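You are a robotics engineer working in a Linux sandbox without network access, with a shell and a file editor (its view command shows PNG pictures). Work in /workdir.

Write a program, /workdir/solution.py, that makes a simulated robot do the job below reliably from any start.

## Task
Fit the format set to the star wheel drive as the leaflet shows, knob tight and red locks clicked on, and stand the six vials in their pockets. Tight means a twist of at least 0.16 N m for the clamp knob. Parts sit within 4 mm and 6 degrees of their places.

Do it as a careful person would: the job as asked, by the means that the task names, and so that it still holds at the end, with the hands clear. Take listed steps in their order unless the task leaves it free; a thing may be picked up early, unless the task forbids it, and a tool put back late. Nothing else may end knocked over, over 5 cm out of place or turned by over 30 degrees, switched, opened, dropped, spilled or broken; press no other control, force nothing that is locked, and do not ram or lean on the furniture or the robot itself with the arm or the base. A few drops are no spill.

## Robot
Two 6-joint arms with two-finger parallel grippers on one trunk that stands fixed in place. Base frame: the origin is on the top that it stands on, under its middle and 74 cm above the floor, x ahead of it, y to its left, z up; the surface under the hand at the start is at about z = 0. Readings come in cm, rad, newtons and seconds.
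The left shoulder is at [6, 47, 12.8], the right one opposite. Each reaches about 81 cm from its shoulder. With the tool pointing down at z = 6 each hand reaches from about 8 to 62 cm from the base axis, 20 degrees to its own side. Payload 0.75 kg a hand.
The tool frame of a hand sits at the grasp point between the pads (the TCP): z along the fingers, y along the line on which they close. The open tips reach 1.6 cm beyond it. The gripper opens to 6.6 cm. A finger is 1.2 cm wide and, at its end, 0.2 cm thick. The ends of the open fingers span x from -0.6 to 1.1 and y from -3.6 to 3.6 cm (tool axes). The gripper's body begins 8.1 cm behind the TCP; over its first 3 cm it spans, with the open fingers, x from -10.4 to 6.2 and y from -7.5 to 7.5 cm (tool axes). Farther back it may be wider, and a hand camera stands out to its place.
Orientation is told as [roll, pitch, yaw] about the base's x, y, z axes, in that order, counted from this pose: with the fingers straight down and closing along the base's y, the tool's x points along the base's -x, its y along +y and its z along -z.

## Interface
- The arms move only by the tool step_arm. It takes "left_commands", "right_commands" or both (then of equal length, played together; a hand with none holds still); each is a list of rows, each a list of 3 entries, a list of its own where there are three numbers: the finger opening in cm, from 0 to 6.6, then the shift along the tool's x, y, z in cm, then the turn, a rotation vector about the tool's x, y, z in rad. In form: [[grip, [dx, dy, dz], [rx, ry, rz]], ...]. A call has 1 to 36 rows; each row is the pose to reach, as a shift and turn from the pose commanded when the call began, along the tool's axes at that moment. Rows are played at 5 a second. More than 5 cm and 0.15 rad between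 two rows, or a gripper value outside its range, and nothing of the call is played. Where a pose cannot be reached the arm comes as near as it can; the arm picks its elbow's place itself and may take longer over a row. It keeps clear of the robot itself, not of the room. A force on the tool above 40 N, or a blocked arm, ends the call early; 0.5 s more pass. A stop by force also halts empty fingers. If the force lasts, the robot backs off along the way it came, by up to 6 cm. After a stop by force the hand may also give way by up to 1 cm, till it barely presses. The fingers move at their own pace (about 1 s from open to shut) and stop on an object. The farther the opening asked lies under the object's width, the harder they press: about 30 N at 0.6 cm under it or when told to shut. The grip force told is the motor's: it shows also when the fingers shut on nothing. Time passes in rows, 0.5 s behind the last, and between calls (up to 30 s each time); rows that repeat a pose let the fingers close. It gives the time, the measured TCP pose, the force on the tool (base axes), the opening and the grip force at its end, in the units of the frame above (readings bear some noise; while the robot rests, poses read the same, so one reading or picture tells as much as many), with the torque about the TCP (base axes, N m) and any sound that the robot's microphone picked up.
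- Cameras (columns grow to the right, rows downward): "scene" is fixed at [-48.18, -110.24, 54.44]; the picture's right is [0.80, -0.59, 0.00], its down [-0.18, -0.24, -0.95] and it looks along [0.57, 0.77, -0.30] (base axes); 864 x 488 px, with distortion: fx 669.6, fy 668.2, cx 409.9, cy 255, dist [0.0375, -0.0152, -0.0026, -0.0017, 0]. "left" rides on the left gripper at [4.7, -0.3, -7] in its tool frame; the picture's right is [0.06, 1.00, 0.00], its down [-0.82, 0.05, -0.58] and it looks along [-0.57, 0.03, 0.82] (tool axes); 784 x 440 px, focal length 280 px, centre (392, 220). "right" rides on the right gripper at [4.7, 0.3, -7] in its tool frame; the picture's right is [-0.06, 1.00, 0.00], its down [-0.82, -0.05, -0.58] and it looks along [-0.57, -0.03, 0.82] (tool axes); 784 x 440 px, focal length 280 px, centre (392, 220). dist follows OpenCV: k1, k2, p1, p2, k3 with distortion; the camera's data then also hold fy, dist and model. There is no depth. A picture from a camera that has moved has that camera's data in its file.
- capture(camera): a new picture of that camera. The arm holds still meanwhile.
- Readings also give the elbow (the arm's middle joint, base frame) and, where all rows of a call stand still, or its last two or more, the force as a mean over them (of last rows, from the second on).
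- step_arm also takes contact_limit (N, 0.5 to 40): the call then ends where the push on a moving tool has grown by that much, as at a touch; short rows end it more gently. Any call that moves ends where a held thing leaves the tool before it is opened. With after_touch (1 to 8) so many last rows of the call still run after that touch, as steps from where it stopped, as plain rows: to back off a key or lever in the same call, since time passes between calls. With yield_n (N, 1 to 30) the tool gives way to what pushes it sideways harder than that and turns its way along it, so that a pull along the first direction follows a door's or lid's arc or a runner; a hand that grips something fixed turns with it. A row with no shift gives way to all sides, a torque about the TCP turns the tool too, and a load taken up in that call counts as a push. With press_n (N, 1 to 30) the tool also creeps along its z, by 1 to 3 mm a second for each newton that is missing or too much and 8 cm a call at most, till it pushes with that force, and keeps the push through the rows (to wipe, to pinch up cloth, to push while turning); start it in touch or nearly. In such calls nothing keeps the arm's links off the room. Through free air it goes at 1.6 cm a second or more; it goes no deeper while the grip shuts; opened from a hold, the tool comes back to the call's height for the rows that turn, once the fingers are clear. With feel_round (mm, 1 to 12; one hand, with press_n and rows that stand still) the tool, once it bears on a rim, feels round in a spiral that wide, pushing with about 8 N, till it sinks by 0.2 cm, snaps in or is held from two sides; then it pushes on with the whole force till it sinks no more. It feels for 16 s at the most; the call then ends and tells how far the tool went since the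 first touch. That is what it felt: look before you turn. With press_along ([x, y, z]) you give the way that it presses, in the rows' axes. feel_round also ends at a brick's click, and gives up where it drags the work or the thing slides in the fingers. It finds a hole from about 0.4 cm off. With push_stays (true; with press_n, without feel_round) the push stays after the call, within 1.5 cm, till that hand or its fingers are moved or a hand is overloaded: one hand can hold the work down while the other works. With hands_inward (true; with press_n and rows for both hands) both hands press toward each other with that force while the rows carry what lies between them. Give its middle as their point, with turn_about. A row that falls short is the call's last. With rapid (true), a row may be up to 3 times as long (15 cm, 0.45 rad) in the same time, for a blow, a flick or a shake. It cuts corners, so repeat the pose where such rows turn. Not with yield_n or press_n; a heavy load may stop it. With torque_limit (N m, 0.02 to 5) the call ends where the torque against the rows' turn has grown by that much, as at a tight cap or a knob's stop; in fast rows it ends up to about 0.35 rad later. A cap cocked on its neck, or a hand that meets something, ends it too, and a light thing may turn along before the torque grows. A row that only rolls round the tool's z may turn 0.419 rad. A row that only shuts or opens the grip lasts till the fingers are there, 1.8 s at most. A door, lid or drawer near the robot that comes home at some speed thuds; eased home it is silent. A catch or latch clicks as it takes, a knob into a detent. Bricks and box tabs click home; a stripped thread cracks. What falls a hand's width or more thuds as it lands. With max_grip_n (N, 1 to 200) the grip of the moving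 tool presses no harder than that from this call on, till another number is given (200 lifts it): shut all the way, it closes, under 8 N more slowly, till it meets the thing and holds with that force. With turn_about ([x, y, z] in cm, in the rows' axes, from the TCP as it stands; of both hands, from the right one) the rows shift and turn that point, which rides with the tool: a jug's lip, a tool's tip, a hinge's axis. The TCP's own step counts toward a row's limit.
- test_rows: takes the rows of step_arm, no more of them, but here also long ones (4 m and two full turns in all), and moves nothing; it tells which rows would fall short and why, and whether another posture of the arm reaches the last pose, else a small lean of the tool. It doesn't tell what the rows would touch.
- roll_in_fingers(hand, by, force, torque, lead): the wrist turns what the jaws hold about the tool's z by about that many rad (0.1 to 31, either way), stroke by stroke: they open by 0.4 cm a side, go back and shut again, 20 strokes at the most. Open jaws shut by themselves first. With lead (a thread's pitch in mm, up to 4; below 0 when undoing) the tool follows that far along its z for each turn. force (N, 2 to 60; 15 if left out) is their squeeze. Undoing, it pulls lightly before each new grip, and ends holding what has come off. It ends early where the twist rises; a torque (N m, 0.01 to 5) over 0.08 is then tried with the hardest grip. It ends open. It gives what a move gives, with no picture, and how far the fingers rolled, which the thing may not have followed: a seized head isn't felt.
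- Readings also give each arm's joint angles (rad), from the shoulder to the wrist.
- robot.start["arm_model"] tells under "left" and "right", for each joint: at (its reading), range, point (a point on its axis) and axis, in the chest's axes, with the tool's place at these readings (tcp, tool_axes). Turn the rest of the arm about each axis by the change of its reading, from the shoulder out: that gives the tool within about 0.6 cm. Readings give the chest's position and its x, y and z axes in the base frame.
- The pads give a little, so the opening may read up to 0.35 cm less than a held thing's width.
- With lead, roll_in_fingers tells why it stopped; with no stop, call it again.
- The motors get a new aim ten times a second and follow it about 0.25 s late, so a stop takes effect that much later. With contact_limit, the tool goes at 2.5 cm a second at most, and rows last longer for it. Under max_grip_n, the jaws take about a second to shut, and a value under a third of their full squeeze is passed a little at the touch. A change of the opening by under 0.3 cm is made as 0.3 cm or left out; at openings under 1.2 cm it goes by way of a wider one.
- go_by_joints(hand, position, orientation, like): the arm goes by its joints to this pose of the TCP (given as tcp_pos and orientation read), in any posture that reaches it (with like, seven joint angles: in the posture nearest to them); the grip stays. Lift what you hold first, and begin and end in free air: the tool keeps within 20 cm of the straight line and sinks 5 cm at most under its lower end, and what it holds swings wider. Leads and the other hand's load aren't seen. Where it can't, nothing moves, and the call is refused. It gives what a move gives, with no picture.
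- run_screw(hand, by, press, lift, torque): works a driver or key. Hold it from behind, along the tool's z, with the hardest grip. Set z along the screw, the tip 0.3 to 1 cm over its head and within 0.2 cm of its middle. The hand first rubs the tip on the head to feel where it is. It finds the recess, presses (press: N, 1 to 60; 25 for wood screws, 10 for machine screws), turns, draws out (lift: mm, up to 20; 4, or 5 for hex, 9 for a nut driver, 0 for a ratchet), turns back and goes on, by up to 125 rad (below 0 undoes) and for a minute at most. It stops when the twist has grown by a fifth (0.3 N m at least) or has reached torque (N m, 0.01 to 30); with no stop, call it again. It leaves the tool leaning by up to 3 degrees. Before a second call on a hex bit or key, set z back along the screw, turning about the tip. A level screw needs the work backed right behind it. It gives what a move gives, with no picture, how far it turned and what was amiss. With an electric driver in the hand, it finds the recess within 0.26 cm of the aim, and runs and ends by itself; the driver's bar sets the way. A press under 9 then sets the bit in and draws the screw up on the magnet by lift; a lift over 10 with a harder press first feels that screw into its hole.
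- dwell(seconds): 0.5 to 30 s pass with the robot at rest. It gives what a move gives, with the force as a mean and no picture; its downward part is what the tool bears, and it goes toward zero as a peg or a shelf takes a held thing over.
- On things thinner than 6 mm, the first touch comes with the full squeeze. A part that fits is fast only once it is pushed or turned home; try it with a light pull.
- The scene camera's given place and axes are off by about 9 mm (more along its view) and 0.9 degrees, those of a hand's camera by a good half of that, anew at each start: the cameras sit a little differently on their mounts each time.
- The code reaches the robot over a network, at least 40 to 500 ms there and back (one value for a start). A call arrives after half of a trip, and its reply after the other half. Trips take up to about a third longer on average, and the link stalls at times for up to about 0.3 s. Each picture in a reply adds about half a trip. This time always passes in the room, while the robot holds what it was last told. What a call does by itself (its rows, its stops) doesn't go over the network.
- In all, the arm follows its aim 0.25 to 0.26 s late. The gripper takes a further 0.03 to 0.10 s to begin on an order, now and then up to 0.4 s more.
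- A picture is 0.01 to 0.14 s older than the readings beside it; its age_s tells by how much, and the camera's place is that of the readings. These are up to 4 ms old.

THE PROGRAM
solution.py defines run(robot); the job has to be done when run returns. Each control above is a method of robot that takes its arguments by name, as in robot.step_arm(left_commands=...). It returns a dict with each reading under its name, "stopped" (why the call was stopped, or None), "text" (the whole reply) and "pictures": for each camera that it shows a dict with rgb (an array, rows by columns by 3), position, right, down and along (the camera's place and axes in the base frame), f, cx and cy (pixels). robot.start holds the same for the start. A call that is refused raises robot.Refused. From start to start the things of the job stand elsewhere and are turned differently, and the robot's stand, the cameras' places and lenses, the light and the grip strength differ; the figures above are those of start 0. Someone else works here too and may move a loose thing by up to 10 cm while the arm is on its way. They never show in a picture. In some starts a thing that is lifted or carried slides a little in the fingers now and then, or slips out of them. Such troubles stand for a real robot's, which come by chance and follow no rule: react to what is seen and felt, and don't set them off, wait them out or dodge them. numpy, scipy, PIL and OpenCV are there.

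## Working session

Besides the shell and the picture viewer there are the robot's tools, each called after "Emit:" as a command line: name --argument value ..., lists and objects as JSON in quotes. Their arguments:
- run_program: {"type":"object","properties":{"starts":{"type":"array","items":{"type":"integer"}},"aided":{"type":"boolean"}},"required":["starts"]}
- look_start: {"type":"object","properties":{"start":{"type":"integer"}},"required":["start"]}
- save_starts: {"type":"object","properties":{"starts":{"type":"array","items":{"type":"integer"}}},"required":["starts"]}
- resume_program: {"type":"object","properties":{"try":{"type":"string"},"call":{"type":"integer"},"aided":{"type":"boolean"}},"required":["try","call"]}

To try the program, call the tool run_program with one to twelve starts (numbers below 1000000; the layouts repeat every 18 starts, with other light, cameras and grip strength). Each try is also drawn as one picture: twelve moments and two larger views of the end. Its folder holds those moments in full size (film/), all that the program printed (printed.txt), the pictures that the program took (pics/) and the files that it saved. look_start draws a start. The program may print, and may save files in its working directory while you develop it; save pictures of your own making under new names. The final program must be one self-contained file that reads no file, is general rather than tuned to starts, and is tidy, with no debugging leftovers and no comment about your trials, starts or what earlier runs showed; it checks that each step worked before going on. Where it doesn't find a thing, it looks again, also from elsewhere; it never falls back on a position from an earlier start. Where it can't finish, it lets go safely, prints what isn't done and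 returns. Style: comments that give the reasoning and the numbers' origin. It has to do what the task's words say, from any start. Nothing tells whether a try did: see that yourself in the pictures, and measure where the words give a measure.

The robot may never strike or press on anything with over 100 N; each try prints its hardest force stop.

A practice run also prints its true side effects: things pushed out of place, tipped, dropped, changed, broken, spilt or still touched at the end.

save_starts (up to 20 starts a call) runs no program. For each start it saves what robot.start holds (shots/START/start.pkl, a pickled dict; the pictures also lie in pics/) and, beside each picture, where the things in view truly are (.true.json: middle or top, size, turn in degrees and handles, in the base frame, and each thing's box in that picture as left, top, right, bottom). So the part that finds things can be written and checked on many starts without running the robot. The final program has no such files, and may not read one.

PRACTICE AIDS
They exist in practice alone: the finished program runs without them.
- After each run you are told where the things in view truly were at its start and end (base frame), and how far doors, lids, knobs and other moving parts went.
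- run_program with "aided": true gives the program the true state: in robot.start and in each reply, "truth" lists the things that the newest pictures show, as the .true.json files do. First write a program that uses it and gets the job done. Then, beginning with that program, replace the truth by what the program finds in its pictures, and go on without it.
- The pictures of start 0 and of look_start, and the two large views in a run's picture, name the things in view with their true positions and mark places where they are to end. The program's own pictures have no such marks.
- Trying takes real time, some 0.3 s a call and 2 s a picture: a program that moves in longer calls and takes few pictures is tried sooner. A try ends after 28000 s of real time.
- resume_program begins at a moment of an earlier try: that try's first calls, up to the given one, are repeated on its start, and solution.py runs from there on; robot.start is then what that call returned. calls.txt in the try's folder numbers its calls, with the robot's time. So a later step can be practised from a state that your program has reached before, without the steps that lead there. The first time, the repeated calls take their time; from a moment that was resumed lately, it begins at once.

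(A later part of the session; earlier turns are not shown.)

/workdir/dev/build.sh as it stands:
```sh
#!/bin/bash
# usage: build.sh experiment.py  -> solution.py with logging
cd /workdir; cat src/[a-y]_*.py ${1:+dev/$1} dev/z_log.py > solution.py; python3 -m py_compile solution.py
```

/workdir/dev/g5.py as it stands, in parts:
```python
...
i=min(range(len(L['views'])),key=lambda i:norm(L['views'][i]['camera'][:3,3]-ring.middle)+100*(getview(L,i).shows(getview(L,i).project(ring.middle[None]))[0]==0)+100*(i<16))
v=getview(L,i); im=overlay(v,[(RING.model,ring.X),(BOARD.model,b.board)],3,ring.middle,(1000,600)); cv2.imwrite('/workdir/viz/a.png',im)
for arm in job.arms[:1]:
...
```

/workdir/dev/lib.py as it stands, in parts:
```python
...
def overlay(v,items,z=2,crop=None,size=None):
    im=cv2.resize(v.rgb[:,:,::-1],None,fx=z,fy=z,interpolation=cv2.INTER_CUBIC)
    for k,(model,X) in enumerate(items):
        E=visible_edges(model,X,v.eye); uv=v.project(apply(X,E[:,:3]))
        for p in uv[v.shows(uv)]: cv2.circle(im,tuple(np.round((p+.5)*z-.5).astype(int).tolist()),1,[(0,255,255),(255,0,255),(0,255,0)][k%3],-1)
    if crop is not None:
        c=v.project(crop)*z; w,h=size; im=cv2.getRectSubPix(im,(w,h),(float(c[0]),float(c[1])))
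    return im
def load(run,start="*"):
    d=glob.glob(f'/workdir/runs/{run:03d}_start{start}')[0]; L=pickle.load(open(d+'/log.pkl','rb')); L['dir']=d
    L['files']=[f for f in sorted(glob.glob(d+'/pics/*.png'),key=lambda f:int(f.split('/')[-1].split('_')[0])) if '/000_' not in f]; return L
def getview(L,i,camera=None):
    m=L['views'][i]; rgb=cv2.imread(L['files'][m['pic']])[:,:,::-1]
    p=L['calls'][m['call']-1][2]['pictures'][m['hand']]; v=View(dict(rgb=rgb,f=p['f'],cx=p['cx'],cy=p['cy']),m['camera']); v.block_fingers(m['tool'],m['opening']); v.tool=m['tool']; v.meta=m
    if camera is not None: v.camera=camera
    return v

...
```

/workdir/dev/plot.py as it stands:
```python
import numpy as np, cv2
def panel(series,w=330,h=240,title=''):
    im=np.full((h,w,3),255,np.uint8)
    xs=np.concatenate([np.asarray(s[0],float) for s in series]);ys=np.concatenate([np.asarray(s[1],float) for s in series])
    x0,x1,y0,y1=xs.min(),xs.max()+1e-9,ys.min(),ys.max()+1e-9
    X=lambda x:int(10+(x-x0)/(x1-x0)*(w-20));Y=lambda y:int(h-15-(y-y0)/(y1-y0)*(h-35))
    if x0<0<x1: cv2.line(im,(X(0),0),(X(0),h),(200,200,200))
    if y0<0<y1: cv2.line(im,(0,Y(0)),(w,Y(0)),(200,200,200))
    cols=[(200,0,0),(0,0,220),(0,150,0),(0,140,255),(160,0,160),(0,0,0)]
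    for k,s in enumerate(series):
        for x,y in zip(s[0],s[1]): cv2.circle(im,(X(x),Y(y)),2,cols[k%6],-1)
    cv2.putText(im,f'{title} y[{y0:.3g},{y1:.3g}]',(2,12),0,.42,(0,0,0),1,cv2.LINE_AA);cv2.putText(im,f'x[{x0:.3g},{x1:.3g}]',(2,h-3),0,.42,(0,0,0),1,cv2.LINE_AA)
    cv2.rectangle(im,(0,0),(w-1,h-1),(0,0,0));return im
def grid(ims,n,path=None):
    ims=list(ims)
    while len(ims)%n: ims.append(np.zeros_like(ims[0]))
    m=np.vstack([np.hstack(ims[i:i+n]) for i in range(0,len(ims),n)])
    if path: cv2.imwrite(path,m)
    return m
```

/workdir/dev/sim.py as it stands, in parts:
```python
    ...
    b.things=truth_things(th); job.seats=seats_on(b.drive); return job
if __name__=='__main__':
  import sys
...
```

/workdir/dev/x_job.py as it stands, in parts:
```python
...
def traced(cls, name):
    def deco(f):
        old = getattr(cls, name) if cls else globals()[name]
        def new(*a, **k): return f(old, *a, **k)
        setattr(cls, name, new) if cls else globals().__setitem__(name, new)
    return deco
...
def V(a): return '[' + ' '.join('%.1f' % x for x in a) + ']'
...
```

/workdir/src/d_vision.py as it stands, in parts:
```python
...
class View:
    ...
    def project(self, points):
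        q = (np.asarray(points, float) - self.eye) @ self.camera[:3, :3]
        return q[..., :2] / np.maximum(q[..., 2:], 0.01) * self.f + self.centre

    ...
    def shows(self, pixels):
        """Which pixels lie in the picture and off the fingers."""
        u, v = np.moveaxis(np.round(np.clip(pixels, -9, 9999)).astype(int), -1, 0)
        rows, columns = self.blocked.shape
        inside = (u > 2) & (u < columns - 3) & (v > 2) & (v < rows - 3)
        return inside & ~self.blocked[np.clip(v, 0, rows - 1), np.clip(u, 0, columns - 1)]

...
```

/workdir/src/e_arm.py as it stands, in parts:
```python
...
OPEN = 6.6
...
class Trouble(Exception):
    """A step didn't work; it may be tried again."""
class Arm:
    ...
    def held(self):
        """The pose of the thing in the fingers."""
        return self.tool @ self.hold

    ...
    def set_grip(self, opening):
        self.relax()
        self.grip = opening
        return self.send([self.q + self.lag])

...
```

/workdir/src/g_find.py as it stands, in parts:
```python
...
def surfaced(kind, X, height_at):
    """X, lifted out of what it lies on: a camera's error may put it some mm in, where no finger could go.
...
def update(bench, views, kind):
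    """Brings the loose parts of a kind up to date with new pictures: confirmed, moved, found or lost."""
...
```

```bash
cd /workdir && grep -n -B2 -A6 "stopped:" runs/02[0-2]_start*/out.txt | grep -v "torque" | grep -A5 -B1 -i "left the\|slip\|lost\|held up" | cut -c1-230 | head -70
```

```text
runs/022_start16/out.txt-28- take c141 p45 washe l tilt 20 cost 6 at [58.3 37.1 0.0] to [37.5 -4.4 6.4] seen [-0.5 0.8 0.9 0.0 -0.2 0.0] down [0.8 2.9 -0.3] open 3.43
runs/022_start16/out.txt:29:   [call 150 step_arm stopped: stopped in row 6 (left hand): the held thing left the tool; the commanded pose is now the measured one ]
runs/022_start16/out.txt-30-washer: the left arm was held up (stopped in row 6 (left hand): the held thing left the tool; the commanded pose is now the measured one)
runs/022_start16/out.txt-31- search washer 1 pics [('[57.8 37.7 0.5]', 'lean 0', 'was', '[58.1 37.5 0.0]')]
runs/022_start16/out.txt-32-  near p48  q0.54 n103 [0.2 0.3 0.2 -0.0 -0.5 0.1]
runs/022_start16/out.txt-33- take c154 p48 washe l tilt 20 cost 6 at [57.8 37.7 0.1] to [37.5 -4.4 6.4] seen [0.3 0.2 0.3 0.0 -0.1 0.0] down [0.7 -0.3 -0.2] open 3.45
runs/022_start16/out.txt-34-  hold p49 q0.69 0.69 [-1.0 -0.2 0.0 0.2 -0.6 -0.1] open 3.45 z 9.23
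runs/022_start16/out.txt-35-  aim q0.78 n104 [0.1 0.2 0.1]
--
runs/022_start17/out.txt-7- take c83 p33 bronz r tilt 20 cost 12 at [39.1 -0.2 1.2] to [37.9 -3.8 1.2] seen [0.0 -0.1 0.1 0.1 -0.0 0.0] down [1.4 0.4 1.0] open 4.22
runs/022_start17/out.txt:8:   [call 92 step_arm stopped: stopped in row 6 (right hand): the held thing left the tool; the commanded pose is now the measured one ]
runs/022_start17/out.txt-9-bronze ring: the right arm was held up (stopped in row 6 (right hand): the held thing left the tool; the commanded pose is now the measured one)
runs/022_start17/out.txt-10- search bronze ring 1 pics [('[39.6 -0.8 1.6]', 'lean 0', 'was', '[39.1 -0.4 0.0]')]
runs/022_start17/out.txt-11-  near p36  q0.79 n56 [0.1 0.4 -0.0 -0.1 -0.4 0.6]
runs/022_start17/out.txt-12- take c96 p36 bronz r tilt 20 cost 12 at [39.6 -0.8 1.2] to [37.9 -3.8 1.2] seen [-0.2 0.4 0.1 -0.0 -0.0 0.0] down [1.4 -0.4 0.4] open 4.32
runs/022_start17/out.txt-13-  hold p37 q0.72 0.81 [-0.4 0.1 -0.7 0.3 0.9 0.1] open 4.32 z 9.40
runs/022_start17/out.txt-14-  aim q0.68 n178 [-0.2 -0.1 0.0]
```

```bash
cd /workdir && grep -n -B1 -A2 "left the tool\|slipped\|not to be seen" runs/01[7-9]_start*/out.txt runs/02[0-2]_start*/out.txt | grep -v "held up" | cut -c1-200 | head -50; python3 dev/sm.py 22 2>/dev/null | grep -o "H[p0-9]*\[[^]]*\]" | head -30
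```

```text
runs/017_start12/out.txt-91- take c299 p75 star  l tilt 20 cost 6 at [47.8 18.4 0.1] to [38.0 -4.0 2.0] seen [1.9 -0.6 -0.2 0.0 0.0 -0.0] down [-0.8 2.4 -0.2] open 4.1
runs/017_start12/out.txt:92:   [call 304 step_arm stopped: stopped in row 9 (left hand): the held thing left the tool; the commanded pose is now the measured one ]
runs/017_start12/out.txt-94- search star wheel 1 pics [('[47.3 18.7 1.2]', 'lean 0', 'was', '[47.9 16.6 0.3]')]
runs/017_start12/out.txt-95- take c308 p77 star  l tilt -30 cost 7 at [22.1 22.6 0.0] to [38.0 -4.0 2.0] seen [1.1 1.1 1.0 0.3 -0.1 -0.3] down [-1.0 -2.6 0.9] open 4.1
--
runs/018_start0/out.txt-24- take c123 p41 washe l tilt 10 cost 5 at [39.7 45.7 -0.1] to [28.0 -4.0 6.4] seen [0.7 0.1 0.6 0.1 0.1 -0.0] down [0.9 0.6 0.4] open 3.53
runs/018_start0/out.txt:25:   [call 128 step_arm stopped: stopped in row 8 (left hand): the held thing left the tool; the commanded pose is now the measured one ]
runs/018_start0/out.txt-27- search washer 1 pics [('[41.9 44.0 0.5]', 'lean 0', 'was', '[40.1 44.9 0.0]')]
runs/018_start0/out.txt-28- take c132 p43 washe l tilt 10 cost 5 at [41.9 44.0 0.1] to [28.0 -4.0 6.4] seen [1.3 0.2 -1.3 -0.1 0.1 0.0] down [0.1 -2.5 0.4] open 3.5
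--
runs/019_start10/out.txt-139-  hold p107 q0.17 0.27 [0.0 0.0 0.0 0.0 0.0 0.0] open 2.83 z 5.85
runs/019_start10/out.txt:140:vial: it is not to be seen in the fingers
runs/019_start10/out.txt-141-  hold p108 q0.35 0.29 [0.0 0.0 0.0 0.0 0.0 0.0] open 2.83 z 2.63
runs/019_start10/out.txt-142- take c473 p109 vial r tilt 20 cost 8 at [64.6 -27.6 0.0] to [33.3 1.1 1.2] seen [0.0 5.7 0.0 -0.1 -0.1 0.0] down [1.0 2.0 7.7] open 2.83
--
runs/019_start12/out.txt-138-  hold p108 q0.29 0.35 [0.0 0.0 0.0 0.0 0.0 0.0] open 2.84 z 5.87
runs/019_start12/out.txt:139:vial: it is not to be seen in the fingers
runs/019_start12/out.txt-140-  hold p109 q0.64 0.37 [-0.2 3.2 -1.0 0.1 -0.5 -0.3] open 2.84 z 2.40
runs/019_start12/out.txt-141- take c475 p110 vial r tilt 30 cost 9 at [64.4 -32.5 0.1] to [33.5 -8.5 1.2] seen [2.2 2.4 -0.0 -0.0 -0.0 0.0] down [2.7 2.2 3.3] open 2.84
--
runs/019_start3/out.txt-5- take c76 p31 bronz l tilt 10 cost 7 at [57.4 42.1 0.0] to [33.0 0.8 1.2] seen [-0.0 0.1 -0.0 -0.1 -0.1 0.0] down [-2.1 -4.1 -0.2] open 3.98
runs/019_start3/out.txt:6:   [call 81 step_arm stopped: stopped in row 16 (left hand): the held thing left the tool; the commanded pose is now the measured one ]
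runs/019_start3/out.txt-8- search bronze ring 3 pics [('[44.9 35.7 1.3]', 'lean 7', 'was', '[44.0 29.6 0.0]')]
runs/019_start3/out.txt-9- take c90 p35 bronz l tilt 10 cost 12 at [44.9 35.7 0.9] to [33.0 0.8 1.2] seen [0.8 2.0 5.3 2.5 -3.6 -0.3] down [0.5 -2.1 2.0] open 4.26
--
runs/019_start3/out.txt-48- take c219 p56 guide r tilt 10 cost 10 at [31.9 -26.3 0.0] to [15.5 10.5 0.0] seen [0.1 -0.8 -0.0 0.1 0.0 0.1] down [-0.4 -1.9 -0.7] open 2.58
runs/019_start3/out.txt:49:   [call 225 step_arm stopped: stopped in row 9 (right hand): the held thing left the tool; the commanded pose is now the measured one ]
runs/019_start3/out.txt-51- search guide 1 pics [('[31.5 -27.7 0.7]', 'lean 0', 'was', '[32.4 -23.4 0.0]')]
runs/019_start3/out.txt-52- take c229 p58 guide r tilt 20 cost 10 at [31.5 -27.7 0.0] to [15.5 10.5 0.0] seen [1.0 -0.2 0.0 -0.0 0.0 0.0] down [0.1 -0.2 -0.4] open 2.58
runs/019_start3/out.txt:53:   [call 234 step_arm stopped: stopped in row 5 (right hand): the held thing left the tool; the commanded pose is now the measured one ]
runs/019_start3/out.txt-55- search guide 1 pics [('[31.1 -27.7 0.7]', 'lean 0', 'was', '[31.6 -27.8 0.0]')]
runs/019_start3/out.txt-56- take c239 p60 guide r tilt -20 cost 13 at [31.1 -27.7 0.0] to [15.5 10.5 0.0] seen [0.8 -0.2 0.1 -0.2 0.0 -0.1] down [0.8 -0.9 0.3] open 2.58
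--
runs/019_start7/out.txt-38-  hold p52 q0.20 0.33 [0.0 0.0 0.0 0.0 0.0 0.0] open 4.05 z 10.16
runs/019_start7/out.txt:39:knob: it is not to be seen in the fingers
runs/019_start7/out.txt-40-  hold p53 q0.23 0.39 [-16.2 0.3 8.2 -4.4 -17.6 26.9] open 4.05 z 1.91
runs/019_start7/out.txt-41- take c194 p54 knob r tilt 0 cost 4 at [14.0 1.3 0.0] to [38.1 -4.0 8.0] seen [-11.5 -10.4 0.0 -0.2 0.1 27.0] down [11.0 10.4 77.4] open 6.6
--
runs/022_start16/out.txt-28- take c141 p45 washe l tilt 20 cost 6 at [58.3 37.1 0.0] to [37.5 -4.4 6.4] seen [-0.5 0.8 0.9 0.0 -0.2 0.0] down [0.8 2.9 -0.3] open 3.43
runs/022_start16/out.txt:29:   [call 150 step_arm stopped: stopped in row 6 (left hand): the held thing left the tool; the commanded pose is now the measured one ]
runs/022_start16/out.txt-31- search washer 1 pics [('[57.8 37.7 0.5]', 'lean 0', 'was', '[58.1 37.5 0.0]')]
runs/022_start16/out.txt-32-  near p48  q0.54 n103 [0.2 0.3 0.2 -0.0 -0.5 0.1]
--
runs/022_start17/out.txt-7- take c83 p33 bronz r tilt 20 cost 12 at [39.1 -0.2 1.2] to [37.9 -3.8 1.2] seen [0.0 -0.1 0.1 0.1 -0.0 0.0] down [1.4 0.4 1.0] open 4.22
runs/022_start17/out.txt:8:   [call 92 step_arm stopped: stopped in row 6 (right hand): the held thing left the tool; the commanded pose is now the measured one ]
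runs/022_start17/out.txt-10- search bronze ring 1 pics [('[39.6 -0.8 1.6]', 'lean 0', 'was', '[39.1 -0.4 0.0]')]
runs/022_start17/out.txt-11-  near p36  q0.79 n56 [0.1 0.4 -0.0 -0.1 -0.4 0.6]
Hp76[-1.9 0.0 0.4 0.0 -4.3 -0.1]
Hp68[-5.6 0.1 4.7 -1.2 -0.7 -5.4]
Hp102[-4.0 -0.1 0.8 0.1 -4.6 -0.1]
Hp124[-14.2 -0.0 -5.6 -0.0 -11.4 0.1]
Hp47[0.9 -0.3 4.4 0.2 -0.3 -0.2]
```

```bash
cd /workdir/dev && cat > x_drop.py <<'EOF'


# ---- forced drops, to practise the recovery
DROPS = {}
@traced(Job, 'do')
def _(old, job):
    globals()['DICE'] = np.random.default_rng(int(abs(ROBOT.start['left_tcp_pos'][0]) * 100 + abs(ROBOT.start['right_tcp_pos'][1]) * 10000))
    DROPS.update({'knob': int(DICE.random() < 0.7), 'lock': 2, 'vial': 1 + int(DICE.random() < 0.5), 'star wheel': int(DICE.random() < 0.4), 'guide': int(DICE.random() < 0.4)})
    return old(job)
@traced(Arm, 'follow')
def _(old, arm, path):
    if arm.load and arm.grips and len(path) > 10 and DROPS.get(arm.load.kind.name, 0) > 0 and DICE.random() < 0.7 and arm.held[2, 3] < 2:
        DROPS[arm.load.kind.name] -= 1
        k = 2 + int(DICE.random() ** 2 * (len(path) - 5))
        old(arm, path[:k]); arm.set_grip(min(arm.opening + 1.0, OPEN)); arm.set_grip(0)
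        print(' FORCED DROP', arm.load.kind.name, 'at', V(arm.held[:3, 3]), 'row', k, 'of', len(path), 'call', ROBOT.n, repr(arm.heard[-20:]))
        raise Trouble('forced')
    return old(arm, path)
EOF
cat x_job.py x_drop.py > x_jd.py && ./build.sh x_jd.py && echo ok
```

```text
ok
```

Emit:
run_program --starts '[22,23,18,26,28,30,33,25]' --aided true

```text
start 22: the program ran to its end; ended at 1800 s after 831 calls; force stops 0; side effects: none; picture: runs/023_start22/film.png
truly, at the start (base frame, cm): bronze thrust ring middle [51.0, 38.7, 1.6], turned 169.0 degrees; thick steel washer middle [29.3, 32.0, 0.4], turned -9.0 degrees; star wheel middle [19.0, 18.9, 1.1], turned -10.0 degrees; star wheel middle [44.0, 19.3, 1.1], turned -118.0 degrees; curved guide middle [41.4, -38.9, 0.7], turned -174.0 degrees; curved guide middle [32.5, -20.8, 0.7], turned 89.0 degrees; test vial middle [59.2, -37.3, 3.9], turned -2.0 degrees; test vial middle [54.0, -42.2, 3.9], turned -7.0 degrees; test vial middle [49.7, -33.2, 3.9], turned -94.0 degrees; test vial middle [19.8, -16.3, 3.9], turned -118.0 degrees; test vial middle [36.1, -52.3, 3.9], turned 129.0 degrees; test vial middle [27.6, -32.7, 3.9], turned -98.0 degrees; clamp knob middle [30.2, 39.8, 1.6], turned -76.0 degrees; quick lock middle [51.4, -20.6, 1.1], turned -33.0 degrees; quick lock middle [51.8, -6.7, 1.1], turned -65.0 degrees; quick lock middle [12.3, -20.9, 1.1], turned -148.0 degrees
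truly, at the end (base frame, cm): thick steel washer middle [38.0, -4.0, 6.8], turned 54.0 degrees; star wheel middle [38.0, -4.0, 5.3], turned -89.0 degrees; star wheel middle [38.0, -4.0, 3.1], turned -89.0 degrees; curved guide middle [38.0, 3.6, 3.5], turned 90.0 degrees; curved guide middle [38.0, -11.5, 3.5], turned -90.0 degrees; test vial middle [38.0, -10.4, 5.1], turned -135.0 degrees; test vial middle [33.6, -8.5, 5.1], turned 10.0 degrees; test vial middle [42.5, 0.5, 5.1], turned -125.0 degrees; test vial middle [38.0, 2.3, 5.1], turned -82.0 degrees; test vial middle [42.7, -8.6, 5.1], turned 111.0 degrees; test vial middle [33.4, 0.5, 5.1], turned -27.0 degrees; clamp knob middle [38.0, -4.0, 8.9], turned -52.0 degrees; quick lock middle [43.8, -11.4, 5.3], turned -39.0 degrees; quick lock middle [32.2, -11.4, 5.3], turned 65.0 degrees; quick lock middle [43.8, 3.4, 5.3], turned -88.0 degrees; quick lock middle [32.2, 3.4, 5.3], turned -26.0 degrees
real 2012 s; cpu 392 calls 831 pics 196

start 23: the program ran to its end; ended at 1681 s after 587 calls; force stops 0; side effects: none; picture: runs/023_start23/film.png
truly, at the start (base frame, cm): bronze thrust ring middle [25.5, -8.1, 1.6], turned 44.0 degrees; star wheel middle [18.0, 18.1, 1.1], turned 175.0 degrees; star wheel middle [37.2, 18.5, 1.1], turned -110.0 degrees; curved guide middle [31.9, -22.9, 0.7], turned -94.0 degrees; curved guide middle [18.7, -48.0, 0.7], turned 176.0 degrees; test vial middle [49.1, -37.8, 3.9], turned 24.0 degrees; test vial middle [33.1, -35.4, 3.9], turned -48.0 degrees; test vial middle [17.5, -24.6, 3.9], turned -75.0 degrees; test vial middle [49.4, -30.8, 3.9], turned -70.0 degrees; test vial middle [43.4, -52.7, 3.9], turned -94.0 degrees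; clamp knob middle [32.5, 34.4, 2.8], turned 95.0 degrees; quick lock middle [14.2, 33.3, 1.1], turned 174.0 degrees; quick lock middle [9.8, 2.9, 1.1], turned -115.0 degrees; quick lock middle [0.1, -14.7, 1.1], turned 178.0 degrees; quick lock middle [9.7, -32.4, 1.1], turned 107.0 degrees; leaflet middle [54.4, -4.0, 13.3], turned -90.0 degrees
truly, at the end (base frame, cm): thick steel washer middle [54.8, 23.8, 0.4], turned -57.0 degrees; star wheel middle [28.0, -4.0, 3.1], turned 180.0 degrees; star wheel middle [35.0, 9.1, 2.2], turned -100.0 degrees; curved guide middle [31.9, -22.9, 0.7], turned -94.0 degrees; curved guide middle [18.7, -48.0, 0.7], turned 176.0 degrees; test vial middle [49.1, -37.8, 3.9], turned 24.0 degrees; test vial middle [33.1, -35.4, 3.9], turned -48.0 degrees; test vial middle [17.5, -24.6, 3.9], turned -75.0 degrees; test vial middle [49.4, -30.8, 3.9], turned -70.0 degrees; test vial middle [20.7, -34.3, 3.9], turned -141.0 degrees; test vial middle [43.4, -52.7, 3.9], turned -94.0 degrees; clamp knob middle [32.5, 34.4, 2.8], turned 95.0 degrees; quick lock middle [14.2, 33.3, 1.1], turned 174.0 degrees; quick lock middle [9.8, 2.9, 1.1], turned -115.0 degrees; quick lock middle [0.1, -14.7, 1.1], turned 178.0 degrees; quick lock middle [9.7, -32.4, 1.1], turned 107.0 degrees
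real 1778 s; cpu 319 calls 587 pics 231

start 18: the program ran to its end; ended at 973 s after 319 calls; force stops 0; side effects: none; picture: runs/023_start18/film.png
truly, at the start (base frame, cm): bronze thrust ring middle [45.5, 37.9, 1.6], turned 157.0 degrees; thick steel washer middle [40.2, 45.6, 0.4], turned -43.0 degrees; star wheel middle [19.3, 20.4, 1.1], turned -88.0 degrees; star wheel middle [37.2, 18.5, 1.1], turned -110.0 degrees; curved guide middle [28.5, -22.4, 0.7], turned -82.0 degrees; curved guide middle [27.1, -30.7, 0.7], turned -88.0 degrees; test vial middle [38.6, -40.2, 3.9], turned -78.0 degrees; test vial middle [19.0, -44.8, 3.9], turned 137.0 degrees; test vial middle [41.7, -25.8, 3.9], turned 155.0 degrees; test vial middle [56.4, -30.0, 3.9], turned -14.0 degrees; test vial middle [19.9, -38.6, 3.9], turned -81.0 degrees; test vial middle [40.0, -53.4, 3.9], turned 11.0 degrees; clamp knob middle [20.1, 39.6, 1.6], turned 163.0 degrees; quick lock middle [11.4, -2.1, 1.1], turned 18.0 degrees; quick lock middle [13.6, 3.6, 1.1], turned 64.0 degrees; quick lock middle [-0.8, -21.4, 1.1], turned -71.0 degrees
truly, at the end (base frame, cm): thick steel washer middle [28.0, -4.1, 6.8], turned -39.0 degrees; star wheel middle [28.0, -4.0, 5.3], turned 180.0 degrees; star wheel middle [28.0, -4.0, 3.1], turned -90.0 degrees; curved guide middle [28.5, -22.4, 0.7], turned -82.0 degrees; curved guide middle [27.1, -30.7, 0.7], turned -88.0 degrees; test vial middle [38.6, -40.2, 3.9], turned -78.0 degrees; test vial middle [19.0, -44.8, 3.9], turned 137.0 degrees; test vial middle [41.7, -25.8, 3.9], turned 155.0 degrees; test vial middle [56.4, -30.0, 3.9], turned -14.0 degrees; test vial middle [19.9, -38.6, 3.9], turned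 -81.0 degrees; test vial middle [40.0, -53.4, 3.9], turned 11.0 degrees; clamp knob middle [18.8, 49.7, 1.7], turned 143.0 degrees; quick lock middle [11.4, -2.1, 1.1], turned 18.0 degrees; quick lock middle [10.8, -19.1, 1.1], turned -117.0 degrees; quick lock middle [13.6, 3.6, 1.1], turned 64.0 degrees; quick lock middle [-0.8, -21.4, 1.1], turned -71.0 degrees
real 1498 s; cpu 399 calls 319 pics 107

start 26: the program ran to its end; ended at 1333 s after 702 calls; force stops 0; side effects: none; picture: runs/023_start26/film.png
truly, at the start (base frame, cm): bronze thrust ring middle [46.2, 40.7, 1.6], turned 145.0 degrees; thick steel washer middle [39.3, 37.4, 1.6], turned -63.0 degrees; star wheel middle [12.5, 15.1, 1.1], turned -118.0 degrees; star wheel middle [42.2, 23.5, 1.1], turned -110.0 degrees; curved guide middle [33.0, -18.7, 0.7], turned -90.0 degrees; curved guide middle [36.9, -25.9, 0.7], turned -91.0 degrees; test vial middle [29.8, -33.4, 3.9], turned -36.0 degrees; test vial middle [36.0, -38.0, 3.9], turned -85.0 degrees; test vial middle [7.9, -18.3, 3.9], turned -68.0 degrees; test vial middle [33.0, -47.1, 3.9], turned -92.0 degrees; test vial middle [59.2, -27.6, 3.9], turned -121.0 degrees; test vial middle [44.9, -40.6, 3.9], turned -159.0 degrees; clamp knob middle [19.2, 36.5, 1.6], turned 165.0 degrees; quick lock middle [16.0, -11.5, 1.1], turned 124.0 degrees; quick lock middle [45.8, -7.6, 1.1], turned -178.0 degrees; quick lock middle [13.6, -6.2, 1.1], turned 107.0 degrees
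truly, at the end (base frame, cm): thick steel washer middle [33.1, 1.0, 6.8], turned -63.0 degrees; star wheel middle [33.0, 1.0, 5.3], turned -88.0 degrees; star wheel middle [33.0, 1.0, 3.1], turned -88.0 degrees; curved guide middle [33.0, -6.5, 3.5], turned -90.0 degrees; curved guide middle [33.0, 8.6, 3.5], turned 89.0 degrees; test vial middle [28.3, 5.5, 5.1], turned 10.0 degrees; test vial middle [37.7, -3.4, 5.1], turned -12.0 degrees; test vial middle [32.8, 7.4, 5.1], turned -28.0 degrees; test vial middle [33.1, -5.3, 5.1], turned -62.0 degrees; test vial middle [28.6, -3.6, 5.1], turned -105.0 degrees; test vial middle [37.5, 5.7, 5.1], turned -169.0 degrees; clamp knob middle [33.0, 1.0, 8.9], turned -7.0 degrees; quick lock middle [38.8, -6.4, 5.3], turned -77.0 degrees; quick lock middle [27.2, -6.4, 5.3], turned 144.0 degrees; quick lock middle [38.8, 8.4, 5.3], turned 142.0 degrees; quick lock middle [27.2, 8.4, 5.3], turned 128.0 degrees
real 1721 s; cpu 316 calls 702 pics 145

start 28: the program ran to its end; ended at 904 s after 381 calls; force stops 0; side effects: none; picture: runs/023_start28/film.png
truly, at the start (base frame, cm): bronze thrust ring middle [21.0, 42.1, 0.4], turned -12.0 degrees; thick steel washer middle [30.5, 53.5, 0.4], turned -69.0 degrees; star wheel middle [26.6, 26.9, 1.1], turned -138.0 degrees; star wheel middle [47.2, 28.5, 1.1], turned -110.0 degrees; curved guide middle [38.6, -32.5, 0.7], turned 105.0 degrees; curved guide middle [36.0, -16.9, 0.7], turned -86.0 degrees; test vial middle [25.0, -41.2, 3.9], turned 3.0 degrees; test vial middle [24.1, -3.6, 3.9], turned -26.0 degrees; test vial middle [17.1, -7.6, 3.9], turned -27.0 degrees; test vial middle [50.6, -20.5, 3.9], turned -54.0 degrees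; test vial middle [65.0, -27.0, 3.9], turned 7.0 degrees; test vial middle [18.6, -18.9, 3.9], turned 21.0 degrees; clamp knob middle [35.7, 8.6, 2.8], turned -149.0 degrees; quick lock middle [48.8, -4.5, 1.1], turned -45.0 degrees; quick lock middle [22.4, 1.8, 1.1], turned -92.0 degrees; quick lock middle [50.0, 13.2, 1.1], turned -50.0 degrees
truly, at the end (base frame, cm): thick steel washer middle [38.0, 6.0, 6.8], turned -83.0 degrees; star wheel middle [38.0, 6.0, 5.3], turned -91.0 degrees; star wheel middle [38.0, 6.0, 3.1], turned -91.0 degrees; curved guide middle [21.6, 2.7, 1.3], turned -105.0 degrees; curved guide middle [36.0, -16.9, 0.7], turned -86.0 degrees; test vial middle [25.0, -41.2, 3.9], turned 3.0 degrees; test vial middle [25.5, -7.8, 1.5], turned 19.0 degrees; test vial middle [17.1, -7.6, 3.9], turned -27.0 degrees; test vial middle [50.6, -20.5, 3.9], turned -54.0 degrees; test vial middle [65.0, -27.0, 3.9], turned 7.0 degrees; test vial middle [18.6, -18.9, 3.9], turned 21.0 degrees; clamp knob middle [38.0, 6.0, 8.9], turned -56.0 degrees; quick lock middle [53.1, -0.3, 1.1], turned -98.0 degrees; quick lock middle [21.9, 3.6, 1.1], turned -96.0 degrees; quick lock middle [22.9, 9.2, 1.1], turned -37.0 degrees; quick lock middle [47.9, -9.6, 1.1], turned -19.0 degrees
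real 1401 s; cpu 317 calls 381 pics 94

start 30: the program ran to its end; ended at 1182 s after 607 calls; force stops 0; side effects: none; picture: runs/023_start30/film.png
truly, at the start (base frame, cm): bronze thrust ring middle [35.5, 44.7, 0.4], turned -103.0 degrees; thick steel washer middle [17.4, 2.7, 0.4], turned -172.0 degrees; star wheel middle [22.2, 22.6, 1.1], turned 10.0 degrees; star wheel middle [47.2, 18.5, 1.1], turned -110.0 degrees; curved guide middle [39.4, -22.3, 0.7], turned -96.0 degrees; curved guide middle [38.8, -33.8, 0.7], turned -76.0 degrees; test vial middle [52.7, -44.5, 3.9], turned -56.0 degrees; test vial middle [38.0, -43.2, 3.9], turned -137.0 degrees; test vial middle [14.4, -8.0, 3.9], turned -18.0 degrees; test vial middle [64.3, -32.6, 3.9], turned -36.0 degrees; test vial middle [20.1, -39.8, 3.9], turned -61.0 degrees; test vial middle [51.2, -14.5, 3.9], turned -142.0 degrees; clamp knob middle [30.0, 35.8, 1.8], turned -123.0 degrees; quick lock middle [26.3, 10.4, 1.1], turned -104.0 degrees; quick lock middle [22.3, -28.0, 1.1], turned -57.0 degrees; quick lock middle [23.9, -16.0, 1.1], turned 164.0 degrees
truly, at the end (base frame, cm): thick steel washer middle [38.0, -4.0, 6.8], turned 162.0 degrees; star wheel middle [38.0, -4.0, 5.3], turned 89.0 degrees; star wheel middle [38.0, -4.0, 3.1], turned 180.0 degrees; curved guide middle [37.9, 3.6, 3.5], turned 90.0 degrees; curved guide middle [38.1, -11.6, 3.5], turned -90.0 degrees; test vial middle [52.7, -44.5, 3.9], turned -56.0 degrees; test vial middle [38.0, -43.2, 3.9], turned -137.0 degrees; test vial middle [14.4, -8.0, 3.9], turned -18.0 degrees; test vial middle [64.3, -32.6, 3.9], turned -36.0 degrees; test vial middle [20.1, -39.8, 3.9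], turned -61.0 degrees; test vial middle [53.5, -7.9, 1.5], turned 178.0 degrees; clamp knob middle [38.0, -4.0, 8.9], turned 9.0 degrees; quick lock middle [43.8, 3.4, 5.3], turned -93.0 degrees; quick lock middle [32.2, 3.4, 5.3], turned -113.0 degrees; quick lock middle [43.8, -11.4, 5.3], turned 138.0 degrees; quick lock middle [32.2, -11.4, 5.3], turned -29.0 degrees
real 1565 s; cpu 295 calls 607 pics 144

start 33: the program ran to its end; ended at 2094 s after 769 calls; force stops 0; side effects: none; picture: runs/023_start33/film.png
truly, at the start (base frame, cm): bronze thrust ring middle [43.2, 43.9, 1.4], turned -164.0 degrees; thick steel washer middle [32.4, -2.5, 1.6], turned -4.0 degrees; star wheel middle [24.5, 25.3, 1.1], turned 88.0 degrees; star wheel middle [41.5, 25.7, 1.1], turned -112.0 degrees; curved guide middle [27.8, -14.8, 0.7], turned -98.0 degrees; curved guide middle [36.3, -28.9, 0.7], turned -70.0 degrees; test vial middle [46.1, -17.7, 3.9], turned -73.0 degrees; test vial middle [20.6, -34.9, 3.9], turned -168.0 degrees; test vial middle [40.0, -39.2, 3.9], turned -11.0 degrees; test vial middle [17.0, -23.8, 3.9], turned 136.0 degrees; test vial middle [56.4, -27.6, 3.9], turned -160.0 degrees; test vial middle [49.9, -37.6, 3.9], turned -26.0 degrees; clamp knob middle [19.8, 38.7, 1.6], turned 100.0 degrees; quick lock middle [12.6, -9.4, 1.1], turned 70.0 degrees; quick lock middle [14.0, 25.6, 1.1], turned -27.0 degrees; quick lock middle [14.3, -0.3, 1.1], turned -169.0 degrees
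truly, at the end (base frame, cm): thick steel washer middle [33.1, 1.0, 6.8], turned 24.0 degrees; star wheel middle [33.0, 1.0, 5.3], turned 90.0 degrees; star wheel middle [33.0, 1.0, 3.1], turned -180.0 degrees; curved guide middle [33.0, 8.5, 3.5], turned 90.0 degrees; curved guide middle [33.0, -6.6, 3.5], turned -90.0 degrees; test vial middle [46.1, -17.7, 3.9], turned -73.0 degrees; test vial middle [20.6, -34.9, 3.9], turned -168.0 degrees; test vial middle [40.0, -39.2, 3.9], turned -11.0 degrees; test vial middle [17.0, -23.8, 3.9], turned 136.0 degrees; test vial middle [56.4, -27.6, 3.9], turned -160.0 degrees; test vial middle [49.9, -37.6, 3.9], turned -26.0 degrees; clamp knob middle [33.0, 1.0, 8.9], turned 69.0 degrees; quick lock middle [16.0, -10.5, 1.3], turned 78.0 degrees; quick lock middle [27.2, 8.4, 5.3], turned 159.0 degrees; quick lock middle [27.2, -6.4, 5.3], turned -52.0 degrees; hub board middle [31.9, 42.1, 0.9], turned -78.0 degrees
real 1953 s; cpu 329 calls 769 pics 218

start 25: the program ran to its end; ended at 1484 s after 725 calls; force stops 0; side effects: none; picture: runs/023_start25/film.png
truly, at the start (base frame, cm): bronze thrust ring middle [48.9, 39.4, 1.3], turned -10.0 degrees; thick steel washer middle [32.6, 38.3, 0.4], turned 171.0 degrees; star wheel middle [28.7, 22.6, 1.1], turned -74.0 degrees; star wheel middle [47.2, 18.5, 1.1], turned -110.0 degrees; curved guide middle [33.6, -22.9, 0.7], turned -93.0 degrees; curved guide middle [38.0, -30.2, 0.7], turned -90.0 degrees; test vial middle [17.9, -38.2, 3.9], turned -173.0 degrees; test vial middle [46.0, -37.5, 3.9], turned 175.0 degrees; test vial middle [19.3, -19.7, 3.9], turned -32.0 degrees; test vial middle [11.9, -19.7, 3.9], turned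 12.0 degrees; test vial middle [23.5, -45.2, 3.9], turned -123.0 degrees; test vial middle [19.4, -32.6, 3.9], turned -94.0 degrees; clamp knob middle [56.2, 41.3, 1.6], turned -38.0 degrees; quick lock middle [50.0, -0.3, 1.1], turned -39.0 degrees; quick lock middle [25.2, -1.6, 1.1], turned -138.0 degrees; quick lock middle [50.9, -12.5, 1.1], turned -174.0 degrees
truly, at the end (base frame, cm): thick steel washer middle [38.0, -4.0, 6.8], turned -157.0 degrees; star wheel middle [38.0, -4.0, 5.3], turned 0.0 degrees; star wheel middle [38.0, -4.0, 3.1], turned -90.0 degrees; curved guide middle [38.1, -11.6, 3.5], turned -90.0 degrees; curved guide middle [38.0, 3.7, 3.5], turned 90.0 degrees; test vial middle [33.5, -8.6, 5.1], turned -9.0 degrees; test vial middle [42.7, 0.5, 5.1], turned 149.0 degrees; test vial middle [38.1, 2.4, 5.1], turned 63.0 degrees; test vial middle [33.5, 0.7, 5.1], turned 48.0 degrees; test vial middle [38.0, -10.3, 5.1], turned -85.0 degrees; test vial middle [42.5, -8.5, 5.1], turned -50.0 degrees; clamp knob middle [38.0, -4.0, 8.9], turned 68.0 degrees; quick lock middle [32.2, -11.4, 5.3], turned -67.0 degrees; quick lock middle [43.8, -11.4, 5.3], turned -165.0 degrees; quick lock middle [32.2, 3.4, 5.3], turned 127.0 degrees; quick lock middle [43.8, 3.4, 5.3], turned 128.0 degrees
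real 1800 s; cpu 349 calls 725 pics 156
```

```bash
cd /workdir && for s in 18 28 30; do python3 dev/sm.py 23 $s | cut -c1-260; done
```

```text
#### 023_start18
survey t180 cpu192 [27.8 -3.8 0.7] missing []
 |bron67 Tbrl d |star92 Tstl d |star117 Tstl d |wash139 Twal d |knob160 Tknl
 FORCED DROP knob at [22.3 35.9 12.9] row 10 of 33 call 173 'thud'
 knob: forced
 search knob 24 pics ['LOST']
 knob: it is not to be found
 search knob 3 pics [('[36.6 7.4 3.0]', 'lean 96', 'was', '[22.3 35.9 0.1]')]
 Tknl
 knob: it is not where it was
 search knob 24 pics [('[18.1 49.7 1.7]', 'lean 64', 'was', '[35.1 7.4 3.1]')]
 Tknl
 knob: it is not where it was
 search knob 1 pics [('[18.1 49.7 1.7]', 'lean 66', 'was', '[18.6 48.3 1.1]')]
 Tknl
 knob: the robot's own body is in the way
 Tknl
 knob: the robot's own body is in the way
 Tknl
 knob: it is not where it was
 giving up: the knob could not be fitted
 not done: knob, guide, guide, lock, lock, lock, lock, vial, vial, vial, vial, vial, vial
 end t973 cpu399 heard [(170, 'thud')]
#### 023_start28
survey t143 cpu201 [38.0 5.7 -0.6] missing []
 |bron62 Tknl
 FORCED DROP knob at [35.8 8.4 5.2] row 3 of 16 call 75 ''
 bronze ring: forced
 search knob 1 pics [('[37.9 9.0 2.9]', 'lean 65', 'was', '[35.8 8.4 0.0]')]
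 Tlol Tknl Tlor
 FORCED DROP lock at [48.8 -4.9 9.4] row 6 of 32 call 128 'thud'
 bronze ring: forced
 search lock 3 pics [('[53.4 -0.8 1.1]', 'lean 93', 'was', '[48.8 -4.9 0.0]')]
 Tbrl d Hp46[-1.7 -0.0 1.9 0.1 -5.2 0.3] |star162 Tstl dR |star187 Tstl d |wash209 Twal dR |knob231 Tknl d
 [call 291 step_arm stopped: stopped in row 19 (left hand): the torque grew by the amount asked; the commanded pose is now the measured one ]
 screw True 7 strokes 0.26@1.2 0.31@1.2 0.35@1.3 '' |guid300 Tgur
 FORCED DROP guide at [25.0 0.0 12.9] row 20 of 30 call 314 'thud'
 guide: forced
 search guide 3 pics [('[20.9 0.4 0.8]', 'lean 1', 'was', '[25.0 0.0 0.6]')]
 Tgul
 guide: it is not where it was
 search guide 1 pics [('[21.1 0.7 0.9]', 'lean 1', 'was', '[20.9 0.4 0.1]')]
 search vial 5 pics [('[25.4 -8.1 1.5]', 'lean 90', 'was', '[23.9 -3.8 0.0]')]
 Tgul
 guide: it is not where it was
 search guide 3 pics [('[21.0 0.6 0.9]', 'lean 1', 'was', '[21.1 0.7 0.2]')]
 Tgul
 guide: it is not where it was
 search guide 3 pics [('[21.2 0.7 0.9]', 'lean 1', 'was', '[21.0 0.6 0.2]')]
 Tgul
 guide: it is not where it was
 search guide 3 pics [('[20.9 0.6 0.9]', 'lean 1', 'was', '[21.2 0.7 0.2]')]
 Tgul
 guide: it is not where it was
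 search guide 1 pics [('[21.1 0.7 1.0]', 'lean 1', 'was', '[20.9 0.6 0.2]')]
 Tgul
 guide: it is not where it was
 giving up: the guide could not be fitted
 not done: guide, guide, lock, lock, lock, lock, vial, vial, vial, vial, vial, vial
 end t904 cpu317 heard [(125, 'thud')]
#### 023_start30
survey t164 cpu177 [38.0 -3.9 -0.1] missing []
 |bron66 Tvir
 FORCED DROP vial at [45.1 -7.2 11.4] row 10 of 23 call 80 'thud'
 bronze ring: forced
 search vial 23 pics ['LOST']
 Tbrl d |star166 Tstl Hp61[1.5 0.0 6.6 1.1 -0.3 3.7] d |star192 Tstl dR |wash215 Twar d |knob237 Tknl
 FORCED DROP knob at [31.8 35.8 5.5] row 2 of 25 call 251 ''
 knob: forced
 search knob 1 pics [('[31.1 42.4 1.6]', 'lean 0', 'was', '[31.8 35.8 1.1]')]
 Tknl Tknr d
 [call 336 step_arm stopped: stopped in row 18 (right hand): the torque grew by the amount asked; the commanded pose is now the measured one ]
 screw True 7 strokes -0.23S@0.9 0.22@0.9 0.34@1.0 '' |guid344 Tgur Tgul d |guid384 Tgur d |lock407 Tlol d cT3 |lock431 Tlor
 FORCED DROP lock at [55.7 -31.4 7.3] row 5 of 25 call 445 ''
 lock: forced
 search lock 1 pics [('[51.5 -37.7 1.1]', 'lean 89', 'was', '[55.7 -31.4 0.0]')]
 Tlor
 FORCED DROP lock at [23.9 -15.7 9.0] row 5 of 18 call 462 ''
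 lock: forced
 search lock 3 pics [('[12.3 -11.0 1.1]', 'lean 180', 'was', '[23.9 -15.7 0.0]')]
 Tlor d cT1 |lock491 Tlor Tlor
 search lock 1 pics [('[12.4 -10.9 1.1]', 'lean 180', 'was', '[12.3 -11.0 2.2]')]
 Tlor d cT1 |lock549 Tlor Tlor A[-1.4 0.4 0.1] dR cT1 |vial588
 search vial 3 pics [('[53.6 -7.8 1.5]', 'lean 90', 'was', '[45.1 -7.2 0.0]')]
 vial: no hand can get at it
 search vial 1 pics [('[53.5 -7.9 1.5]', 'lean 90', 'was', '[53.4 -11.7 1.5]')]
 vial: no hand can get at it
 search vial 1 pics [('[53.6 -7.9 1.5]', 'lean 90', 'was', '[53.3 -11.8 1.5]')]
 vial: no hand can get at it
 search vial 1 pics [('[53.5 -7.9 1.5]', 'lean 90', 'was', '[53.4 -11.8 1.5]')]
 vial: no hand can get at it
 search vial 1 pics [('[53.5 -7.9 1.5]', 'lean 90', 'was', '[53.3 -11.8 1.5]')]
 vial: no hand can get at it
 search vial 1 pics [('[53.5 -7.9 1.5]', 'lean 90', 'was', '[53.3 -11.8 1.5]')]
 vial: no hand can get at it
 search vial 1 pics [('[53.5 -7.9 1.5]', 'lean 90', 'was', '[53.3 -11.8 1.5]')]
 vial: no hand can get at it
 giving up: the vial could not be fitted
 not done: vial, vial, vial, vial, vial, vial
 end t1182 cpu295 heard [(77, 'thud'), ....]
```

```bash
cd /workdir && for s in 23 33; do python3 dev/sm.py 23 $s | cut -c1-200; done; for s in 22 25 26; do python3 dev/sm.py 23 $s | grep -A2 FORCED | grep -v "forced\|^--" | cut -c1-150; done
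```

```text
#### 023_start23
survey t171 cpu194 [28.5 -4.1 -0.2] missing []
 |bron65 Tbrr d |star92 Tstl
 FORCED DROP star wheel at [35.4 6.8 12.0] row 11 of 17 call 106 ''
 star wheel: forced
 search star wheel 24 pics ['LOST']
 Tstl d |star189
 search star wheel 23 pics ['LOST']
 star wheel: it is not to be found
 search star wheel 24 pics ['LOST']
 star wheel: it is not to be found
 search star wheel 24 pics ['LOST']
 star wheel: it is not to be found
 search star wheel 24 pics ['LOST']
 star wheel: it is not to be found
 search star wheel 24 pics ['LOST']
 star wheel: it is not to be found
 search star wheel 24 pics ['LOST']
 star wheel: it is not to be found
 search star wheel 24 pics ['LOST']
 star wheel: it is not to be found
 giving up: the star wheel could not be fitted
 not done: star wheel, washer, knob, guide, guide, lock, lock, lock, lock, vial, vial, vial, vial, vial, vial
 end t1681 cpu319 heard []
#### 023_start33
survey t185 cpu186 [33.4 0.8 -0.4] missing []
 |bron66 Twar Tbrl d |star111 Tstl d |star136 Tstl d |wash159
 near p48 MISSING q0.03 n102 [-0.8 -0.5 0.4 -0.0 -0.0 -0.0]
 Twal
 washer: it is no longer under the hand
 search washer 3 pics [('[19.6 1.0 0.4]', 'lean 0', 'was', '[18.7 -5.8 0.0]')]
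 Twar d |knob198 Tknl
 FORCED DROP knob at [20.8 14.7 12.8] row 18 of 25 call 212 'thud'
 knob: forced
 search knob 5 pics [('[30.0 23.3 1.7]', 'lean 180', 'was', '[20.8 14.7 0.0]')]
 Tknl Tknl Tknl d
 [call 318 step_arm stopped: stopped in row 18 (left hand): the torque grew by the amount asked; the commanded pose is now the measured one ]
 screw True 7 strokes -0.25S@1.0 0.25@1.0 0.31@1.1 '' |guid326 Tgur Tgul d |guid367 Tgur
 FORCED DROP guide at [37.0 -30.9 11.4] row 6 of 17 call 381 'thud'
 guide: forced
 search guide 1 pics [('[37.8 -31.9 0.7]', 'lean 0', 'was', '[37.0 -30.9 0.0]')]
 Tgur d |lock407 Tlol d cT2 |lock430 Tlol d cT2 |lock452 Tlor
 FORCED DROP lock at [12.7 -9.6 3.9] row 2 of 14 call 466 ''
 lock: forced
 search lock 24 pics ['LOST']
 Tlor d cT1 |lock550
 search lock 24 pics ['LOST']
 lock: it is not to be found
 search lock 24 pics ['LOST']
 lock: it is not to be found
 search lock 24 pics [('[16.1 -10.5 1.3]', 'lean 79', 'was', '[12.7 -9.6 0.0]')]
 Tlor
 lock: it is not where it was
 search lock 1 pics [('[16.2 -10.6 1.1]', 'lean 95', 'was', '[15.9 -11.6 1.1]')]
 Tlol
 lock: it is not where it was
 search lock 3 pics [('[16.4 -10.5 1.1]', 'lean 0', 'was', '[16.4 -9.5 1.2]')]
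 Tlor
 lock: it is not where it was
 search lock 3 pics [('[16.6 -10.2 1.1]', 'lean 0', 'was', '[16.4 -10.5 0.0]')]
 Tlor
 lock: it is not where it was
 search lock 3 pics [('[16.3 -10.6 1.5]', 'lean 72', 'was', '[16.6 -10.2 0.0]')]
 Tlor
 lock: it is not where it was
 giving up: the lock could not be fitted
 not done: lock, vial, vial, vial, vial, vial, vial
 end t2094 cpu329 heard [(209, 'thud'), (378, 'thud'), ...]
 FORCED DROP lock at [51.1 -7.4 3.6] row 2 of 23 call 79 ''
 search lock 5 pics [('[53.5 -13.3 1.1]', 'lean 87', 'was', '[51.1 -7.4 0.0]')]
 FORCED DROP knob at [29.3 7.4 13.2] row 20 of 29 call 202 'thud'
 search knob 3 pics [('[29.8 14.3 1.7]', 'lean 180', 'was', '[29.3 7.4 0.0]')]
 FORCED DROP lock at [50.4 -21.3 3.8] row 2 of 23 call 393 ''
 search lock 23 pics ['LOST']
 FORCED DROP vial at [56.5 -26.5 11.5] row 11 of 25 call 638 'snap'
 search vial 3 pics [('[55.8 -34.6 1.7]', 'lean 86', 'was', '[56.5 -26.5 0.0]')]
 FORCED DROP vial at [53.7 -27.7 11.8] row 13 of 27 call 659 'snapthud'
 search vial 3 pics [('[51.8 -32.2 1.6]', 'lean 88', 'was', '[53.7 -27.7 0.1]')]
 FORCED DROP lock at [50.0 -10.5 11.1] row 7 of 24 call 79 'thud'
 search lock 10 pics [('[53.1 -14.1 1.1]', 'lean 87', 'was', '[50.0 -10.5 0.0]')]
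 FORCED DROP knob at [22.3 4.8 10.7] row 26 of 31 call 243 'thud'
 search knob 1 pics [('[31.9 11.3 1.7]', 'lean 65', 'was', '[22.3 4.8 0.0]')]
 FORCED DROP lock at [52.7 -14.9 4.8] row 3 of 24 call 426 ''
 search lock 1 pics [('[52.2 -16.6 1.1]', 'lean 0', 'was', '[52.7 -14.9 1.1]')]
 FORCED DROP vial at [46.2 -37.5 4.0] row 2 of 24 call 552 'snap'
 search vial 1 pics [('[45.6 -37.5 3.9]', 'lean 0', 'was', '[46.2 -37.5 0.0]')]
 FORCED DROP vial at [45.8 -37.7 3.9] row 2 of 24 call 569 'snap'
 search vial 1 pics [('[45.2 -38.4 3.9]', 'lean 0', 'was', '[45.8 -37.7 0.0]')]
 FORCED DROP lock at [38.8 -3.9 11.2] row 12 of 30 call 80 'thud'
 search lock 1 pics [('[33.7 -4.8 2.3]', 'lean 180', 'was', '[38.8 -3.9 0.1]')]
 FORCED DROP knob at [15.4 19.9 4.2] row 3 of 19 call 245 ''
 search knob 3 pics [('[12.6 19.0 2.0]', 'lean 92', 'was', '[15.4 19.9 0.0]')]
 FORCED DROP lock at [16.4 -11.7 4.4] row 2 of 18 call 441 'snap'
 search lock 1 pics [('[11.9 -11.9 1.1]', 'lean 180', 'was', '[16.4 -11.7 0.0]')]
 FORCED DROP vial at [45.2 -40.9 3.8] row 2 of 30 call 547 'snap'
 search vial 1 pics [('[45.9 -41.0 3.9]', 'lean 0', 'was', '[45.2 -40.9 0.0]')]
```

```bash
cd /workdir/dev && cat > v1.py <<'EOF'
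"""python3 v1.py RUN START x y z [n] [first view]: the nearest late views of a point, zoomed"""
from lib import *
import sys
def crops(run,start,p,n=2,first=None,z=2,size=(520,400)):
    L=load(run,start); p=np.array(p,float); N=len(L['views']); first=N-30 if first is None else first
    c=[]
    for i in range(max(first,0),N):
        v=getview(L,i)
        if v.shows(v.project(p[None]))[0]: c.append((norm(v.eye-p),i))
    out=[]; seen=[]
    for d,i in sorted(c):
        v=getview(L,i)
        if all(norm(v.eye-e)>4 for e in seen) and len(out)<n:
            seen.append(v.eye); im=overlay(v,[],z,p,size); cv2.putText(im,'%s v%d d%.0f'%(start,i,d),(5,20),0,0.6,(0,255,255),2); out.append(im)
    while len(out)<n: out.append(np.zeros((size[1],size[0],3),np.uint8))
    print(start,[ (t['name'],t['centre'],t['tilt'],t['yaw']) for t in L['views'][-1]['truth'] or [] if norm(np.array(t['centre'])-p)<4])
    return out
if __name__=='__main__':
    a=sys.argv; cv2.imwrite('/workdir/viz/a.png',np.hstack(crops(int(a[1]),a[2],list(map(float,a[3:6])),*map(int,a[6:]))))
EOF
python3 - <<'EOF'
from v1 import *
rows=[crops(23,'18',[18.8,49.7,1.7],1)+crops(23,'28',[21.6,2.7,1.3],2), crops(23,'23',[35,9.1,2.2],2)+crops(23,'30',[53.5,-7.9,1.5],1), crops(23,'33',[16,-10.5,1.3],3,z=3)]
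cv2.imwrite('/workdir/viz/a.png',np.vstack([np.hstack(r) for r in rows]))
EOF
```

```text
18 [('clamp knob', [18.8, 49.7, 1.7], 65, 143.0)]
28 [('curved guide', [21.6, 2.7, 1.3], 172, -105.0), ('quick lock', [21.9, 3.6, 1.1], 0, -96.0)]
23 [('star wheel', [35.0, 9.1, 2.2], 10, -100.0)]
30 [('test vial', [53.5, -7.9, 1.5], 90, 178.0)]
33 [('quick lock', [16.0, -10.5, 1.3], 134, 78.0)]
```

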